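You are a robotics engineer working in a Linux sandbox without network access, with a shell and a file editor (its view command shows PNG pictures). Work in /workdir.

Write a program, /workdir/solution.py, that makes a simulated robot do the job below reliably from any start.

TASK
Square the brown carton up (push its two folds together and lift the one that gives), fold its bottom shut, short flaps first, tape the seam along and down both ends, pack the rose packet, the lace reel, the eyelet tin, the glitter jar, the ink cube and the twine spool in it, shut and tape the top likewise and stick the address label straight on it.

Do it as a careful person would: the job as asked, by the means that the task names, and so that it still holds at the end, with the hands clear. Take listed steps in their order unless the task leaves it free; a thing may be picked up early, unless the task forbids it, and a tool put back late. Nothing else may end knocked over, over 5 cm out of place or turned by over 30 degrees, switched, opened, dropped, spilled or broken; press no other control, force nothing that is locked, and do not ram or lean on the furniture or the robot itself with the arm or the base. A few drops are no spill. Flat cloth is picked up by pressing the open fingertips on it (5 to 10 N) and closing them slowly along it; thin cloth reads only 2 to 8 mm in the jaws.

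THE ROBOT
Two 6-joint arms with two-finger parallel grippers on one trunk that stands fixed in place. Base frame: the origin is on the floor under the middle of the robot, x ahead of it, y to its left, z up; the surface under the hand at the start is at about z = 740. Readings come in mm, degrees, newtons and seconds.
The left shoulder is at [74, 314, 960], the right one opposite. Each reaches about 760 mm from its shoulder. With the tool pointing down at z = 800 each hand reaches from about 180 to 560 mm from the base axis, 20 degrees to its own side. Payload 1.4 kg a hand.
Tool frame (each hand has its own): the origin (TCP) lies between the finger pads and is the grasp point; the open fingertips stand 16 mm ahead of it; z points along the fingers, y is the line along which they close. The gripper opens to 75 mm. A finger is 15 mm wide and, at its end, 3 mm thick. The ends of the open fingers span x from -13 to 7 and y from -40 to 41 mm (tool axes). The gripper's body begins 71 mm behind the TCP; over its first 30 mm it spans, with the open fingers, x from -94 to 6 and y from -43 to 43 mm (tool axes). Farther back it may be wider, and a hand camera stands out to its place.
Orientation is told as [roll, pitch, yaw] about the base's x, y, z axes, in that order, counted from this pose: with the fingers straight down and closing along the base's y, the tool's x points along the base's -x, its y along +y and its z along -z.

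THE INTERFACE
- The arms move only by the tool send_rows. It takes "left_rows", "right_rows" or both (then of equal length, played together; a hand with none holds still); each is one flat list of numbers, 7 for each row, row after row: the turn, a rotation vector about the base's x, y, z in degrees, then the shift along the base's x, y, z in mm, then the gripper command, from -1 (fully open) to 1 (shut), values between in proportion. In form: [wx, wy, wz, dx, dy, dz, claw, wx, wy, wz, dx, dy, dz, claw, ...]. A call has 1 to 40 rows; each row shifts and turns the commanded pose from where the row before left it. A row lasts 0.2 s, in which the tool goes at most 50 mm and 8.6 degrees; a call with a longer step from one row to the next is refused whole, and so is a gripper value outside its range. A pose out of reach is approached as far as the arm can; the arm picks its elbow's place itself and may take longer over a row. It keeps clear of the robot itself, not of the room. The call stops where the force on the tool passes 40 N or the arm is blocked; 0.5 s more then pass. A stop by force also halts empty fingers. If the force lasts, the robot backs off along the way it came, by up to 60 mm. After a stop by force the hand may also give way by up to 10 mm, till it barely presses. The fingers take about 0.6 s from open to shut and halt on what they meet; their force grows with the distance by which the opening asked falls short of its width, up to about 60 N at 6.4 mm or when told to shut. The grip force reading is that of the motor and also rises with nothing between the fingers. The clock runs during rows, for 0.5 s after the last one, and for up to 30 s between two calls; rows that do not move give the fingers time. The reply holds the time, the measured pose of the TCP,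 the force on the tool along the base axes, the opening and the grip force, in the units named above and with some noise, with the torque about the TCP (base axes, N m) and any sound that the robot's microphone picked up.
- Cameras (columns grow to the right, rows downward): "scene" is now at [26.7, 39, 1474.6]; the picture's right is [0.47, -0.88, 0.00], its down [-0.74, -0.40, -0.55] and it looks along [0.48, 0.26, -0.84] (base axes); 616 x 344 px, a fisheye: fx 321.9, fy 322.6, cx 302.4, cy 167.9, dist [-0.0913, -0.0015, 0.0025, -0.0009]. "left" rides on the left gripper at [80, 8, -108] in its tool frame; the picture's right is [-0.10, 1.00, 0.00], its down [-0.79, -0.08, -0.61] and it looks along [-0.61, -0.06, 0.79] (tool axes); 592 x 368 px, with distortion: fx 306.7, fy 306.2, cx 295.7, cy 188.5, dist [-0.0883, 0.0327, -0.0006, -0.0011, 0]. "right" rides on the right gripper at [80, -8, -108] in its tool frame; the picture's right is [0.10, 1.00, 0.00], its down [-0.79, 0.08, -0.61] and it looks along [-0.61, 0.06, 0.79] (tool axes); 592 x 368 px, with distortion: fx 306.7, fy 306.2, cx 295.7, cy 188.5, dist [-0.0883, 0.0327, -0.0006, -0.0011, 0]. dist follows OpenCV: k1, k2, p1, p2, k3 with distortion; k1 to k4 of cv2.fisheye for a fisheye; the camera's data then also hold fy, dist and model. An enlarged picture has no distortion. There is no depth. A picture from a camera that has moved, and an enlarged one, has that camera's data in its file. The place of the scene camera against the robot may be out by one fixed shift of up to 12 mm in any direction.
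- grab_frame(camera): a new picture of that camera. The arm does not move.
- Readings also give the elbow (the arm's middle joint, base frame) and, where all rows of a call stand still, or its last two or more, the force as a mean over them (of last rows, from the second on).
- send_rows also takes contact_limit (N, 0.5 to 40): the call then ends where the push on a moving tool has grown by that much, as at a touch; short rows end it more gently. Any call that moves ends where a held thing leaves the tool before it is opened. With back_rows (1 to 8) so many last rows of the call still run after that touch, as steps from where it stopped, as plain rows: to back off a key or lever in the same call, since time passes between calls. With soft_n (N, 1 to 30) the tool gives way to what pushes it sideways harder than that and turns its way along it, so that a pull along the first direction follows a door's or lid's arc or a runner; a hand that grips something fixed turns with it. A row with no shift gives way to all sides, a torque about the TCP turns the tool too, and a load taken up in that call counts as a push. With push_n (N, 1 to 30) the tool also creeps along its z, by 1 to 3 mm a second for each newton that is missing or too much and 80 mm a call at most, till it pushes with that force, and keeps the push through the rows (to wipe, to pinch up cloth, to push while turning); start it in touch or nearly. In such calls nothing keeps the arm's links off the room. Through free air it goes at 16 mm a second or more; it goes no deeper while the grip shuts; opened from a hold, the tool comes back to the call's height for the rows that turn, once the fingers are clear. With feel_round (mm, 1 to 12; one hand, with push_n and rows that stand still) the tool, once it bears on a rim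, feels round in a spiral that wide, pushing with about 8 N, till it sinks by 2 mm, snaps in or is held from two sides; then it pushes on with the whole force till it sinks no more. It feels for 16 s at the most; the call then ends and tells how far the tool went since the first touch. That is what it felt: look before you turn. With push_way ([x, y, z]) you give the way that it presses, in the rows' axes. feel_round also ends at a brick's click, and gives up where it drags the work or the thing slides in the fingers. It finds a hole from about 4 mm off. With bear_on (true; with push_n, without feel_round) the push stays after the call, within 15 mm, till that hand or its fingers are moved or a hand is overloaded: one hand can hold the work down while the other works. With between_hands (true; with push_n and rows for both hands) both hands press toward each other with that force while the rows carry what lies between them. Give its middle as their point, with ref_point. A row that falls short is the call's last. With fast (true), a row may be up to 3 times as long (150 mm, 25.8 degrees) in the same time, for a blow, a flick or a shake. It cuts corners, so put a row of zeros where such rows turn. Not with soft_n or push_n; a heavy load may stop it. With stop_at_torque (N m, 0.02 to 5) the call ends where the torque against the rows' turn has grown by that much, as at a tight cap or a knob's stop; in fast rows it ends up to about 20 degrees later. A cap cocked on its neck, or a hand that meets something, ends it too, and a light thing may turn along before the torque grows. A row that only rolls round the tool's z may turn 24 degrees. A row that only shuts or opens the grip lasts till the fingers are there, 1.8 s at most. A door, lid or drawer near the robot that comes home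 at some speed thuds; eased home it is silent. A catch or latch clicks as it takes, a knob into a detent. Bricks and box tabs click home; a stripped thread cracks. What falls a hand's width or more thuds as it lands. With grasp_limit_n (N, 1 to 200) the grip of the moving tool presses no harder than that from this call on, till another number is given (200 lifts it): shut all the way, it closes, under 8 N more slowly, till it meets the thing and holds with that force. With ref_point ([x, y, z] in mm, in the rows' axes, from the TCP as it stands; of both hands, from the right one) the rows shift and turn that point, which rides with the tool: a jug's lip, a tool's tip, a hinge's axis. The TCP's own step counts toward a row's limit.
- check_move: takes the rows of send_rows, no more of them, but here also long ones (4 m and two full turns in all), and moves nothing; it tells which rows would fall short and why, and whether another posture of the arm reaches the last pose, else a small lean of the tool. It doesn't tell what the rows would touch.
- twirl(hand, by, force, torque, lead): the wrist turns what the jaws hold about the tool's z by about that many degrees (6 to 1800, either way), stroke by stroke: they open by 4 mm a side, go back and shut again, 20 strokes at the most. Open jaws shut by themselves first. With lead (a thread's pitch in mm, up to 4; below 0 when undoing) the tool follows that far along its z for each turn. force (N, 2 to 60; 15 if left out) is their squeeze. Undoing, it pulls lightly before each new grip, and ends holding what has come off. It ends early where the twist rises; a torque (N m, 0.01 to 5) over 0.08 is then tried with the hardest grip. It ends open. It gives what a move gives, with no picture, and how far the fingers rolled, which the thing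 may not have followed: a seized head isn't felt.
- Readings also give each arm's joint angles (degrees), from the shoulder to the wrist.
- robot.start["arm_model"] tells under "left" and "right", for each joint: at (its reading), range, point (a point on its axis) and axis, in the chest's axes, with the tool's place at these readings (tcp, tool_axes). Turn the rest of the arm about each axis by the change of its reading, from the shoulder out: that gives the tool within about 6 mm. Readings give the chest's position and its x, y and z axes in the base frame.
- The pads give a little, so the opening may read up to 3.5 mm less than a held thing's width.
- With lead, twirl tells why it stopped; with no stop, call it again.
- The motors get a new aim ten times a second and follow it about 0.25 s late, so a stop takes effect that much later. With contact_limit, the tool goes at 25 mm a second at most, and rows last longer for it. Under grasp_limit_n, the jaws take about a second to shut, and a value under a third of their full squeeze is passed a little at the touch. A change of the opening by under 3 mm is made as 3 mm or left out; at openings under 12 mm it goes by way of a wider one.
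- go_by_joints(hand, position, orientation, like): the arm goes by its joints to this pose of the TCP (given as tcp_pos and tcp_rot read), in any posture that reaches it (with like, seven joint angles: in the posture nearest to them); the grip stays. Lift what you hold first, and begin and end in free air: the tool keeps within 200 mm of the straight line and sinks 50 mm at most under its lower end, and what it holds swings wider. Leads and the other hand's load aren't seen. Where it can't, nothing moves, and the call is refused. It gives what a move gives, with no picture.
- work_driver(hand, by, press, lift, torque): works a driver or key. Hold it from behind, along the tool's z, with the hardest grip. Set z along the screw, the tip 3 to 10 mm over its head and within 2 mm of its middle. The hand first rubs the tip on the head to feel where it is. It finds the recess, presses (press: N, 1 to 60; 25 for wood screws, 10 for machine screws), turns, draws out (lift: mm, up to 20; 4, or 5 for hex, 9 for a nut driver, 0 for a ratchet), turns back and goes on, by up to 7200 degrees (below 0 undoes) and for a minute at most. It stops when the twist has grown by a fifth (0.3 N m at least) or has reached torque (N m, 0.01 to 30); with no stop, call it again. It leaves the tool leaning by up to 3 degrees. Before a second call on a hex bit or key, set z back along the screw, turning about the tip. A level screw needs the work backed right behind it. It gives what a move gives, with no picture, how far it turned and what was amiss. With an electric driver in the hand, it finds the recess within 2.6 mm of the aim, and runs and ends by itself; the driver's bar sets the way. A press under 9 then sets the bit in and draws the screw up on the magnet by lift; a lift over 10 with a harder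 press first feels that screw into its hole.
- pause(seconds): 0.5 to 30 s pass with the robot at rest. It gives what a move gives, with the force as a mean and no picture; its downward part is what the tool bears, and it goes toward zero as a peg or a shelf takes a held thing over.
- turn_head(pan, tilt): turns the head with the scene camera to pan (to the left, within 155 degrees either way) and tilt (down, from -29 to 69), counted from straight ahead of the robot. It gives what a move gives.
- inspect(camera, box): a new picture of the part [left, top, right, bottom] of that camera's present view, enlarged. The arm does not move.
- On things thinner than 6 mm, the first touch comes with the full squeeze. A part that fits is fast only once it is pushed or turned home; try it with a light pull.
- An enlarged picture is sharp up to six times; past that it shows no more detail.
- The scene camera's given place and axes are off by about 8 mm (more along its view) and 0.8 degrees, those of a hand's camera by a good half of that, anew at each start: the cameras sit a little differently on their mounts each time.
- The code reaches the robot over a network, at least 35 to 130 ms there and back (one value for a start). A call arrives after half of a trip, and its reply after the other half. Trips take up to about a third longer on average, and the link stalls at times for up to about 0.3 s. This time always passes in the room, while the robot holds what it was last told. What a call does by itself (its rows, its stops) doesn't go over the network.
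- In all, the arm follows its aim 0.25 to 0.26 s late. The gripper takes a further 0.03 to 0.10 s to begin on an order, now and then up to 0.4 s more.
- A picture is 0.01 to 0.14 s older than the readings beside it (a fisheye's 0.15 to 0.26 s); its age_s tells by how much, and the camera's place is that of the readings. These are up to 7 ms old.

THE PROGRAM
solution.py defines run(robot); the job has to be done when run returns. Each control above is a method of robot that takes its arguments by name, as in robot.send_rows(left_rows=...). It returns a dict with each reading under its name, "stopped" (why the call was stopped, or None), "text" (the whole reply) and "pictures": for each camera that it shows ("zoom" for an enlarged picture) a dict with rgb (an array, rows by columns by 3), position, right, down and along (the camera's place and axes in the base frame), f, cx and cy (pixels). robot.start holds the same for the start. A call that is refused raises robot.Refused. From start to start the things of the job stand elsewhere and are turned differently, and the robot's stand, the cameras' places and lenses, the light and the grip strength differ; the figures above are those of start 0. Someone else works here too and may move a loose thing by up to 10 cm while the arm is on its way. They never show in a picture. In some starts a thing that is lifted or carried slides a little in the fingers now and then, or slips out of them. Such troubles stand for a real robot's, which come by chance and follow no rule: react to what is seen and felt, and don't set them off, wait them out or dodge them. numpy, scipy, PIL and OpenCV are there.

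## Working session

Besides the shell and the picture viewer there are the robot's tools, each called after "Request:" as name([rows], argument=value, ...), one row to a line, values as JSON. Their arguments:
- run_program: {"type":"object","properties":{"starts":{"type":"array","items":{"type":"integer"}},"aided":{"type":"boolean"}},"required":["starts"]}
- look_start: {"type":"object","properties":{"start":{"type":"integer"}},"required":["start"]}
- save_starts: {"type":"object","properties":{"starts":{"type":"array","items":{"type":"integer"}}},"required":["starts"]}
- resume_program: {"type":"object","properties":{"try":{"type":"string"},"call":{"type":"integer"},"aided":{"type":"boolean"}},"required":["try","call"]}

Start 0 reads:
clock: 0.0
left_tcp_pos: [213.5, 504.8, 1028.3]
left_tcp_rot: [0.6, 0.0, 0.2]
left_wrist_force: [-0.6, -0.9, 0.1]
left_wrist_torque: [0.02, 0.0, -0.04]
left_gripper_width: 75.0
left_grasp_force: 0.1
left_joint angles: [-45.8, 3.2, 0.0, 90.4, 86.1, 90.5, -45.6]
left_elbow: [84.0, 325.0, 1224.0]
right_tcp_pos: [268.5, -51.9, 958.3]
right_tcp_rot: [0.1, -0.1, 0.1]
right_wrist_force: [0.5, 0.1, -0.1]
right_wrist_torque: [0.03, 0.02, -0.02]
right_gripper_width: 75.0
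right_grasp_force: 0.2
right_joint angles: [44.5, 18.0, 0.0, 88.6, 73.2, 90.0, 44.4]
right_elbow: [132.1, -228.9, 1211.2]
chest position: [-0.1, -0.0, 959.9]
chest axes: [[1.0, -0.0002, 0.0], [0.0002, 1.0, 0.0], [0.0, 0.0, 1.0]]
head pan, tilt: [28.2, 56.8]
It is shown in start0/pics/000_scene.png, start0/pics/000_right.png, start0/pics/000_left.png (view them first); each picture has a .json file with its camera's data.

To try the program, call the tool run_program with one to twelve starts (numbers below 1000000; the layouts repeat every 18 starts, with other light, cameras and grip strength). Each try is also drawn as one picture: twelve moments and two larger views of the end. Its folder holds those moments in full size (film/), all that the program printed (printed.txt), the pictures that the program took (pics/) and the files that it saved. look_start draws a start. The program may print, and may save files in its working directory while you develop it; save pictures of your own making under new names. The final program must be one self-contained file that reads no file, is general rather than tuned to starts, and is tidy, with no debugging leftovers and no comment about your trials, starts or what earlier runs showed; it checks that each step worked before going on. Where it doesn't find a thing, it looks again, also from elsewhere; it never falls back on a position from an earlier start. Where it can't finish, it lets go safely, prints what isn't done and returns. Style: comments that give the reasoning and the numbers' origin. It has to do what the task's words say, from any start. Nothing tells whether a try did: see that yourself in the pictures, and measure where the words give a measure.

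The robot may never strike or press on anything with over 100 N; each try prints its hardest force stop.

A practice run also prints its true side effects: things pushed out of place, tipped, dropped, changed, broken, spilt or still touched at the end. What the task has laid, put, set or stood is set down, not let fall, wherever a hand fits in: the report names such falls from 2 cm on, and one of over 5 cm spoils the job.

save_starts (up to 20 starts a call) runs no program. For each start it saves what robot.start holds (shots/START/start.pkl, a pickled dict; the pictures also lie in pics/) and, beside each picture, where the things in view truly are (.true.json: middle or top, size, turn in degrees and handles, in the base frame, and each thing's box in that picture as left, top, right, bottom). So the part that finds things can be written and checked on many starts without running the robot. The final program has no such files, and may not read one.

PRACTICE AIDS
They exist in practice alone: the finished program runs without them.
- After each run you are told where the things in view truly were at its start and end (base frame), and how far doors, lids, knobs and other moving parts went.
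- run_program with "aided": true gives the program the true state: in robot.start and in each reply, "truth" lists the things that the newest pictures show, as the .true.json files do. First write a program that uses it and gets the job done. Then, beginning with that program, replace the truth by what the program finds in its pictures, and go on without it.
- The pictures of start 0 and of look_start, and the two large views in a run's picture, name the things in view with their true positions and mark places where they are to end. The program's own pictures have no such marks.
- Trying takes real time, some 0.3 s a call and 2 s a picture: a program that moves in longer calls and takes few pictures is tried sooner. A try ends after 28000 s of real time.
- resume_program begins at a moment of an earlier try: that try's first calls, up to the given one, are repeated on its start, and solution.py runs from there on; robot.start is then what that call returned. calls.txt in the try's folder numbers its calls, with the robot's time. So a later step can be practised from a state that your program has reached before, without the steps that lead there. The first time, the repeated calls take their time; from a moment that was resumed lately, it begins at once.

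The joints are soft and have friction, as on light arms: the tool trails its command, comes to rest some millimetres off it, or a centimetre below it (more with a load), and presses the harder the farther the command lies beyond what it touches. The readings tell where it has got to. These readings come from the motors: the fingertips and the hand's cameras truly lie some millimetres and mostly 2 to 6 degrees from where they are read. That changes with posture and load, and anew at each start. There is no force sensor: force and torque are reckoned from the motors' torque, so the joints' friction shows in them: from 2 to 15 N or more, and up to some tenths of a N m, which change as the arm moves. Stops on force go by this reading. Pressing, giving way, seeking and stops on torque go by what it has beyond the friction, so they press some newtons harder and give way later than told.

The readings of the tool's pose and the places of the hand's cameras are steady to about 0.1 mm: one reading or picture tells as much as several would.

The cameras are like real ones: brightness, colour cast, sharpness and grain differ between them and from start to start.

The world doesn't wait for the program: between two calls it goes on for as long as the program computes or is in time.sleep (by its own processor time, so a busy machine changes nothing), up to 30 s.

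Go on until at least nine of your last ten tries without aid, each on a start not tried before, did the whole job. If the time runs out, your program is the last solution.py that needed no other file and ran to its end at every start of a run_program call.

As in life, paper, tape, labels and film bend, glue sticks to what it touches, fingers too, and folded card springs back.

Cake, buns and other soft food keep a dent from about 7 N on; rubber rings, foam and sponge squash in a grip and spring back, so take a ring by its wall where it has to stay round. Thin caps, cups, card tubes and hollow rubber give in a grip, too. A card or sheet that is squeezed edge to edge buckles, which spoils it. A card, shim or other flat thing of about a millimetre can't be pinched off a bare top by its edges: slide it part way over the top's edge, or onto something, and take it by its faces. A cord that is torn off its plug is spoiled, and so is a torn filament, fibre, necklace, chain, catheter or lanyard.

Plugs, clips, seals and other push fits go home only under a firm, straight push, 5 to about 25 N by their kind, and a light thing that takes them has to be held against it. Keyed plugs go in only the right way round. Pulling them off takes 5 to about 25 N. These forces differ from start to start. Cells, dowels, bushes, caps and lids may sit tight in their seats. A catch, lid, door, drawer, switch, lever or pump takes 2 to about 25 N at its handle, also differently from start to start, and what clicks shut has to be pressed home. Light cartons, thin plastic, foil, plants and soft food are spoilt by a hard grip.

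```bash
cd /workdir; ls -laR . | head -50; nproc; free -g; python3 -V; python3 -c "import cv2, scipy, numpy; print(cv2.__version__, scipy.__version__, numpy.__version__)"; pip list 2>/dev/null
```

```text
.:
total 16
drwxr-xr-x  4 agent agent 4096 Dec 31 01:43 .
drwxr-xr-x 22 root  root  4096 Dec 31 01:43 ..
drwxr-xr-x  2 agent agent 4096 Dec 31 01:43 pics
drwxr-xr-x  3 agent agent 4096 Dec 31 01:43 start0

./pics:
total 8
drwxr-xr-x 2 agent agent 4096 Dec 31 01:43 .
drwxr-xr-x 4 agent agent 4096 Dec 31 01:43 ..

./start0:
total 12
drwxr-xr-x 3 agent agent 4096 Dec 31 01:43 .
drwxr-xr-x 4 agent agent 4096 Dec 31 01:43 ..
drwxr-xr-x 2 agent agent 4096 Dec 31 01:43 pics

./start0/pics:
total 916
drwxr-xr-x 2 agent agent   4096 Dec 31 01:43 .
drwxr-xr-x 3 agent agent   4096 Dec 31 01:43 ..
-rw-r--r-- 1 agent agent    275 Jan  1  1970 000_left.json
-rw-r--r-- 1 agent agent 317614 Jan  1  1970 000_left.png
-rw-r--r-- 1 agent agent    271 Jan  1  1970 000_right.json
-rw-r--r-- 1 agent agent 247266 Jan  1  1970 000_right.png
-rw-r--r-- 1 agent agent    272 Jan  1  1970 000_scene.json
-rw-r--r-- 1 agent agent 346533 Jan  1  1970 000_scene.png
2
               total        used        free      shared  buff/cache   available
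Mem:               3           0           3           0           0           3
Swap:              0           0           0
Python 3.13.15
4.12.0 1.16.1 2.3.5
```

View /workdir/start0/pics/000_scene.png

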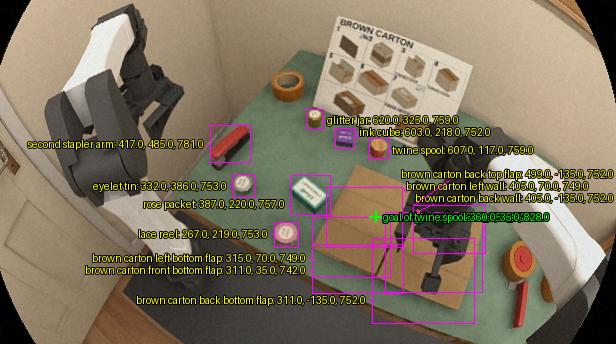

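View /workdir/start0/pics/000_right.png

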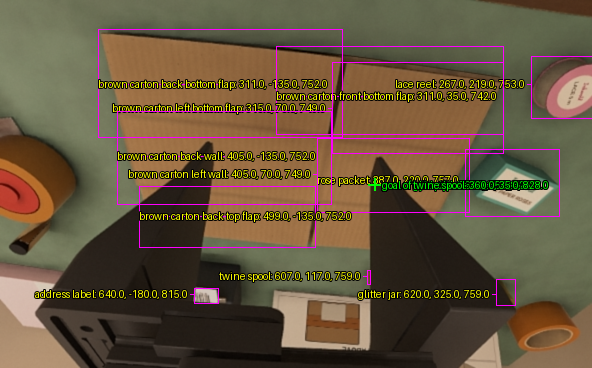

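View /workdir/start0/pics/000_left.png

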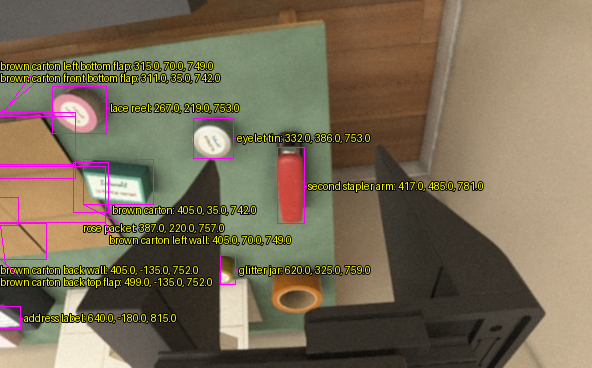

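Request:
save_starts(starts=[0,1,2,3,4,5,6,7,8,9,10,11,12,13,14,15,16,17])

```text
shots/0: start.pkl, pics/000_scene.true.json, pics/000_right.true.json, pics/000_left.true.json
shots/1: start.pkl, pics/000_scene.true.json, pics/000_right.true.json, pics/000_left.true.json
shots/2: start.pkl, pics/000_scene.true.json, pics/000_right.true.json, pics/000_left.true.json
shots/3: start.pkl, pics/000_scene.true.json, pics/000_right.true.json, pics/000_left.true.json
shots/4: start.pkl, pics/000_scene.true.json, pics/000_right.true.json, pics/000_left.true.json
shots/5: start.pkl, pics/000_scene.true.json, pics/000_right.true.json, pics/000_left.true.json
shots/6: start.pkl, pics/000_scene.true.json, pics/000_right.true.json, pics/000_left.true.json
shots/7: start.pkl, pics/000_scene.true.json, pics/000_right.true.json, pics/000_left.true.json
shots/8: start.pkl, pics/000_scene.true.json, pics/000_right.true.json, pics/000_left.true.json
shots/9: start.pkl, pics/000_scene.true.json, pics/000_right.true.json, pics/000_left.true.json
shots/10: start.pkl, pics/000_scene.true.json, pics/000_right.true.json, pics/000_left.true.json
shots/11: start.pkl, pics/000_scene.true.json, pics/000_right.true.json, pics/000_left.true.json
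shots/12: start.pkl, pics/000_scene.true.json, pics/000_right.true.json, pics/000_left.true.json
shots/13: start.pkl, pics/000_scene.true.json, pics/000_right.true.json, pics/000_left.true.json
shots/14: start.pkl, pics/000_scene.true.json, pics/000_right.true.json, pics/000_left.true.json
shots/15: start.pkl, pics/000_scene.true.json, pics/000_right.true.json, pics/000_left.true.json
shots/16: start.pkl, pics/000_scene.true.json, pics/000_right.true.json, pics/000_left.true.json
shots/17: start.pkl, pics/000_scene.true.json, pics/000_right.true.json, pics/000_left.true.json
```

```bash
cd /workdir; cat start0/pics/*.json
```

```text
{"position": [132.9, 511.2, 1136.3], "right": [0.0931, 0.9957, 0.0102], "down": [0.7875, -0.0799, 0.611], "along": [0.6091, -0.049, -0.7916], "f": 306.7, "cx": 295.7, "cy": 188.5, "fy": 306.2, "dist": [-0.0883, 0.0327, -0.0006, -0.0011, 0], "model": "radial", "age_s": 0.122}{"position": [189.0, -60.6, 1066.3], "right": [-0.1, 0.995, 0.0016], "down": [0.7853, 0.0779, 0.6142], "along": [0.611, 0.0628, -0.7891], "f": 306.7, "cx": 295.7, "cy": 188.5, "fy": 306.2, "dist": [-0.0883, 0.0327, -0.0006, -0.0011, 0], "model": "radial", "age_s": 0.106}{"position": [26.7, 39.0, 1474.6], "right": [0.4729, -0.8811, 0.0], "down": [-0.7374, -0.3958, -0.5474], "along": [0.4823, 0.2589, -0.8369], "f": 321.9, "cx": 302.4, "cy": 167.9, "fy": 322.6, "dist": [-0.0913, -0.0015, 0.0025, -0.0009], "model": "fisheye", "age_s": 0.188}
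```

```bash
cd /workdir; ls -R shots/0; cat shots/0/pics/000_scene.true.json; echo; cat shots/0/pics/000_right.true.json; echo; python3 -c "
import pickle
d=pickle.load(open('shots/0/start.pkl','rb'))
for k,v in d.items():
    if k=='pictures':
        for c,p in v.items(): print(c,{a:(b.shape if a=='rgb' else b) for a,b in p.items()})
    else: print(k,repr(v))
"
```

```text
shots/0:
pics
start.pkl

shots/0/pics:
000_left.json
000_left.png
000_left.true.json
000_right.json
000_right.png
000_right.true.json
000_scene.json
000_scene.png
000_scene.true.json
{"time_s": 0.0, "things": [{"name": "brown carton", "centre": [405.0, 35.0, 742.0], "size": [240.0, 101.0, 4.0], "yaw": -90.0, "tilt": 0, "foot_top_z": [740.0, 743.0]}, {"name": "rose packet", "centre": [387.0, 220.0, 757.0], "size": [85.0, 52.0, 34.0], "yaw": 75.0, "tilt": 0, "foot_top_z": [740.0, 774.0], "box": [291, 175, 330, 215]}, {"name": "brown carton inside", "top": [360.0, 35.0, 828.0], "size": [228.0, 158.0], "yaw": -90.0}, {"name": "lace reel", "centre": [267.0, 219.0, 753.0], "size": [54.0, 54.0, 26.0], "yaw": 16.0, "tilt": 0, "foot_top_z": [740.0, 766.0], "box": [274, 222, 298, 247]}, {"name": "eyelet tin", "centre": [332.0, 386.0, 753.0], "size": [52.0, 52.0, 26.0], "yaw": 11.0, "tilt": 0, "foot_top_z": [740.0, 766.0], "box": [233, 174, 254, 197]}, {"name": "glitter jar", "centre": [620.0, 325.0, 759.0], "size": [45.0, 45.0, 39.0], "yaw": 45.0, "tilt": 0, "foot_top_z": [740.0, 779.0], "box": [307, 109, 323, 129]}, {"name": "ink cube", "centre": [603.0, 218.0, 752.0], "size": [50.0, 50.0, 24.0], "yaw": 109.0, "tilt": 0, "foot_top_z": [740.0, 764.0], "box": [335, 128, 355, 148]}, {"name": "twine spool", "centre": [607.0, 117.0, 759.0], "size": [46.0, 46.0, 38.0], "yaw": -140.0, "tilt": 0, "foot_top_z": [740.0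, 778.0], "box": [369, 138, 388, 159]}, {"name": "address label", "centre": [640.0, -180.0, 815.0], "size": [76.0, 114.0, 0.0], "yaw": -90.0, "tilt": 0, "foot_top_z": [814.0, 816.0]}, {"name": "brown carton back bottom flap", "centre": [311.0, -135.0, 752.0], "handles": [[276.0, -174.0, 752.0]], "moves": "turns", "axis": [0.0, -1.0, 0.0], "pivot": [354.0, -135.0, 752.0], "now": 0.0, "shut_open": [90.0, 0.0], "box": [372, 238, 474, 323]}, {"name": "brown carton front bottom flap", "centre": [311.0, 35.0, 742.0], "handles": [[276.0, 74.0, 742.0]], "moves": "turns", "axis": [0.0, 1.0, 0.0], "pivot": [354.0, 35.0, 742.0], "now": 0.0, "shut_open": [90.0, 0.0], "box": [312, 244, 403, 293]}, {"name": "brown carton left bottom flap", "centre": [315.0, 70.0, 749.0], "handles": [[280.0, 43.0, 750.0]], "moves": "turns", "axis": [0.0, -1.0, 0.03], "pivot": [358.0, 70.0, 749.0], "now": 0.0, "shut_open": [90.0, 0.0], "box": [312, 217, 390, 277]}, {"name": "brown carton back wall", "centre": [405.0, -135.0, 752.0], "moves": "turns", "axis": [-1.0, 0.0, 0.0], "pivot": [405.0, -255.0, 750.0], "now": 178.0, "shut_open": [90.0, 0.0], "box": [385, 212, 482, 292]}, {"name": "brown carton left wall", "centre": [405.0, 70.0, 749.0], "moves": "turns", "axis": [-1.0, 0.0, 0.0], "pivot": [405.0, -15.0, 750.0], "now": 2.0, "shut_open": [90.0, 0.0], "box": [326, 187, 402, 247]}, {"name": "brown carton back top flap", "centre": [499.0, -135.0, 752.0], "handles": [[534.0, -135.0, 752.0]], "moves": "turns", "axis": [0.0, 1.0, 0.0], "pivot": [456.0, -135.0, 752.0], "now": 0.0, "shut_open": [90.0, 0.0], "box": [413, 205, 485, 253]}, {"name": "second stapler arm", "centre": [417.0, 485.0, 781.0], "handles": [[375.0, 488.0, 796.0]], "moves": "turns", "axis": [-0.09, -1.0, 0.0], "pivot": [474.0, 480.0, 764.0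], "now": -0.0, "shut_open": [0.0, 9.0], "box": [210, 125, 250, 162]}]}
{"time_s": 0.0, "things": [{"name": "brown carton", "centre": [405.0, 35.0, 742.0], "size": [240.0, 101.0, 4.0], "yaw": -90.0, "tilt": 0, "foot_top_z": [740.0, 743.0]}, {"name": "rose packet", "centre": [387.0, 220.0, 757.0], "size": [85.0, 52.0, 34.0], "yaw": 75.0, "tilt": 0, "foot_top_z": [740.0, 774.0], "box": [465, 149, 559, 216]}, {"name": "brown carton inside", "top": [360.0, 35.0, 828.0], "size": [228.0, 158.0], "yaw": -90.0}, {"name": "lace reel", "centre": [267.0, 219.0, 753.0], "size": [54.0, 54.0, 26.0], "yaw": 16.0, "tilt": 0, "foot_top_z": [740.0, 766.0], "box": [531, 56, 597, 118]}, {"name": "eyelet tin", "centre": [332.0, 386.0, 753.0], "size": [52.0, 52.0, 26.0], "yaw": 11.0, "tilt": 0, "foot_top_z": [740.0, 766.0]}, {"name": "glitter jar", "centre": [620.0, 325.0, 759.0], "size": [45.0, 45.0, 39.0], "yaw": 45.0, "tilt": 0, "foot_top_z": [740.0, 779.0], "box": [496, 279, 515, 305]}, {"name": "ink cube", "centre": [603.0, 218.0, 752.0], "size": [50.0, 50.0, 24.0], "yaw": 109.0, "tilt": 0, "foot_top_z": [740.0, 764.0]}, {"name": "twine spool", "centre": [607.0, 117.0, 759.0], "size": [46.0, 46.0, 38.0], "yaw": -140.0, "tilt": 0, "foot_top_z": [740.0, 778.0], "box": [367, 270, 370, 284]}, {"name": "address label", "centre": [640.0, -180.0, 815.0], "size": [76.0, 114.0, 0.0], "yaw": -90.0, "tilt": 0, "foot_top_z": [814.0, 816.0], "box": [194, 288, 218, 303]}, {"name": "brown carton back bottom flap", "centre": [311.0, -135.0, 752.0], "handles": [[276.0, -174.0, 752.0]], "moves": "turns", "axis": [0.0, -1.0, 0.0], "pivot": [354.0, -135.0, 752.0], "now": 0.0, "shut_open": [90.0, 0.0], "box": [98, 29, 342, 137]}, {"name": "brown carton front bottom flap", "centre": [311.0, 35.0, 742.0], "handles":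 [[276.0, 74.0, 742.0]], "moves": "turns", "axis": [0.0, 1.0, 0.0], "pivot": [354.0, 35.0, 742.0], "now": 0.0, "shut_open": [90.0, 0.0], "box": [276, 46, 503, 134]}, {"name": "brown carton left bottom flap", "centre": [315.0, 70.0, 749.0], "handles": [[280.0, 43.0, 750.0]], "moves": "turns", "axis": [0.0, -1.0, 0.03], "pivot": [358.0, 70.0, 749.0], "now": 0.0, "shut_open": [90.0, 0.0], "box": [332, 62, 503, 153]}, {"name": "brown carton back wall", "centre": [405.0, -135.0, 752.0], "moves": "turns", "axis": [-1.0, 0.0, 0.0], "pivot": [405.0, -255.0, 750.0], "now": 178.0, "shut_open": [90.0, 0.0], "box": [117, 111, 331, 204]}, {"name": "brown carton left wall", "centre": [405.0, 70.0, 749.0], "moves": "turns", "axis": [-1.0, 0.0, 0.0], "pivot": [405.0, -15.0, 750.0], "now": 2.0, "shut_open": [90.0, 0.0], "box": [317, 138, 469, 212]}, {"name": "brown carton back top flap", "centre": [499.0, -135.0, 752.0], "handles": [[534.0, -135.0, 752.0]], "moves": "turns", "axis": [0.0, 1.0, 0.0], "pivot": [456.0, -135.0, 752.0], "now": 0.0, "shut_open": [90.0, 0.0], "box": [139, 186, 315, 247]}, {"name": "second stapler arm", "centre": [417.0, 485.0, 781.0], "handles": [[375.0, 488.0, 796.0]], "moves": "turns", "axis": [-0.09, -1.0, 0.0], "pivot": [474.0, 480.0, 764.0], "now": -0.0, "shut_open": [0.0, 9.0]}]}
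stopped None
text 'clock: 0.0\nleft_tcp_pos: [213.5, 504.8, 1028.3]\nleft_tcp_rot: [0.6, 0.0, 0.2]\nleft_wrist_force: [-0.6, -0.9, 0.1]\nleft_wrist_torque: [0.02, 0.0, -0.04]\nleft_gripper_width: 75.0\nleft_grasp_force: 0.1\nleft_joint angles: [-45.8, 3.2, 0.0, 90.4, 86.1, 90.5, -45.6]\nleft_elbow: [84.0, 325.0, 1224.0]\nright_tcp_pos: [268.5, -51.9, 958.3]\nright_tcp_rot: [0.1, -0.1, 0.1]\nright_wrist_force: [0.5, 0.1, -0.1]\nright_wrist_torque: [0.03, 0.02, -0.02]\nright_gripper_width: 75.0\nright_grasp_force: 0.2\nright_joint angles: [44.5, 18.0, 0.0, 88.6, 73.2, 90.0, 44.4]\nright_elbow: [132.1, -228.9, 1211.2]\nchest position: [-0.1, -0.0, 959.9]\nchest axes: [[1.0, -0.0002, 0.0], [0.0002, 1.0, 0.0], [0.0, 0.0, 1.0]]\nhead pan, tilt: [28.2, 56.8]'
clock 0.0
left_tcp_pos [213.5, 504.8, 1028.3]
left_tcp_rot [0.6, 0.0, 0.2]
left_wrist_force [-0.6, -0.9, 0.1]
left_wrist_torque [0.02, 0.0, -0.04]
left_gripper_width 75.0
left_grasp_force 0.1
left_joint angles [-45.8, 3.2, 0.0, 90.4, 86.1, 90.5, -45.6]
left_elbow [84.0, 325.0, 1224.0]
right_tcp_pos [268.5, -51.9, 958.3]
right_tcp_rot [0.1, -0.1, 0.1]
right_wrist_force [0.5, 0.1, -0.1]
right_wrist_torque [0.03, 0.02, -0.02]
right_gripper_width 75.0
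right_grasp_force 0.2
right_joint angles [44.5, 18.0, 0.0, 88.6, 73.2, 90.0, 44.4]
right_elbow [132.1, -228.9, 1211.2]
chest position [-0.1, -0.0, 959.9]
chest axes [[1.0, -0.0002, 0.0], [0.0002, 1.0, 0.0], [0.0, 0.0, 1.0]]
head pan, tilt [28.2, 56.8]
scene {'position': array([  26.7,   39. , 1474.6]), 'right': array([ 0.4729, -0.8811,  0.    ]), 'down': array([-0.7374, -0.3958, -0.5474]), 'along': array([ 0.4823,  0.2589, -0.8369]), 'f': 321.9, 'cx': 302.4, 'cy': 167.9, 'fy': 322.6, 'dist': array([-0.0913, -0.0015,  0.0025, -0.0009]), 'model': 'fisheye', 'age_s': 0.188, 'rgb': (344, 616, 3)}
right {'position': array([ 189. ,  -60.6, 1066.3]), 'right': array([-0.1   ,  0.995 ,  0.0016]), 'down': array([0.7853, 0.0779, 0.6142]), 'along': array([ 0.611 ,  0.0628, -0.7891]), 'f': 306.7, 'cx': 295.7, 'cy': 188.5, 'fy': 306.2, 'dist': array([-0.0883,  0.0327, -0.0006, -0.0011,  0.    ]), 'model': 'radial', 'age_s': 0.106, 'rgb': (368, 592, 3)}
left {'position': array([ 132.9,  511.2, 1136.3]), 'right': array([0.0931, 0.9957, 0.0102]), 'down': array([ 0.7875, -0.0799,  0.611 ]), 'along': array([ 0.6091, -0.049 , -0.7916]), 'f': 306.7, 'cx': 295.7, 'cy': 188.5, 'fy': 306.2, 'dist': array([-0.0883,  0.0327, -0.0006, -0.0011,  0.    ]), 'model': 'radial', 'age_s': 0.122, 'rgb': (368, 592, 3)}
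arm_model {'left': {'at': [-45.81, 3.16, 0.0, 90.35, 86.06, 90.46, -45.64], 'range': [[-148.0, 173.0], [-88.0, 118.0], [0.0, 0.0], [2.0, 175.0], [-88.0, 88.0], [2.0, 178.0], [-118.0, 118.0]], 'point': [[60.0, 300.0, -40.9], [74.0, 314.3, 0.0], [74.0, 314.3, 0.0], [84.1, 324.8, 263.6], [257.2, 502.7, 308.4], [285.1, 531.5, 234.7], [257.5, 503.5, 199.1]], 'axis': [[0.0, 0.0, -1.0], [-0.717, 0.6971, 0.0], [0.0, 0.0, 0.0], [-0.717, 0.6971, 0.0], [-0.717, 0.6971, 0.0], [0.6971, 0.717, 0.0074], [0.0005, -0.0109, 0.9999]], 'slides': [False, False, False, False, False, False, False], 'tcp': [213.4, 504.8, 68.2], 'tool_axes': [[-1.0, -0.003, 0.0005], [-0.003, 0.9999, 0.0109], [-0.0005, 0.0109, -0.9999]]}, 'right': {'at': [44.49, 17.96, 0.0, 88.61, 73.23, 89.98, 44.42], 'range': [[-148.0, 173.0], [-88.0, 118.0], [0.0, 0.0], [2.0, 175.0], [-88.0, 88.0], [2.0, 178.0], [-118.0, 118.0]], 'point': [[60.0, -300.0, -40.9], [74.3, -286.0, 0.0], [74.3, -286.0, 0.0], [132.3, -228.9, 251.1], [312.0, -52.4, 238.8], [340.4, -24.5, 164.9], [312.3, -52.1, 129.5]], 'axis': [[0.0, 0.0, 1.0], [-0.7008, 0.7134, 0.0], [0.0, 0.0, 0.0], [-0.7008, 0.7134, 0.0], [-0.7008, 0.7134, 0.0], [-0.7134, -0.7008, -0.0033], [0.0021, 0.0026, -1.0]], 'slides': [False, False, False, False, False, False, False], 'tcp': [268.6, -51.8, -1.6], 'tool_axes': [[-1.0, -0.0012, -0.0021], [-0.0012, 1.0, 0.0026], [0.0021, 0.0026, -1.0]]}}
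```

```bash
cd /workdir; python3 -c "
from PIL import Image
ims=[Image.open(f'shots/{i}/pics/000_scene.png') for i in range(18)]
W,H=ims[0].size
for k in range(2):
    m=Image.new('RGB',(W*3,H*3))
    for i in range(9): m.paste(ims[k*9+i],((i%3)*W,(i//3)*H))
    m.save(f'/tmp/m{k}.png')
"
```

```text
(no output)
```

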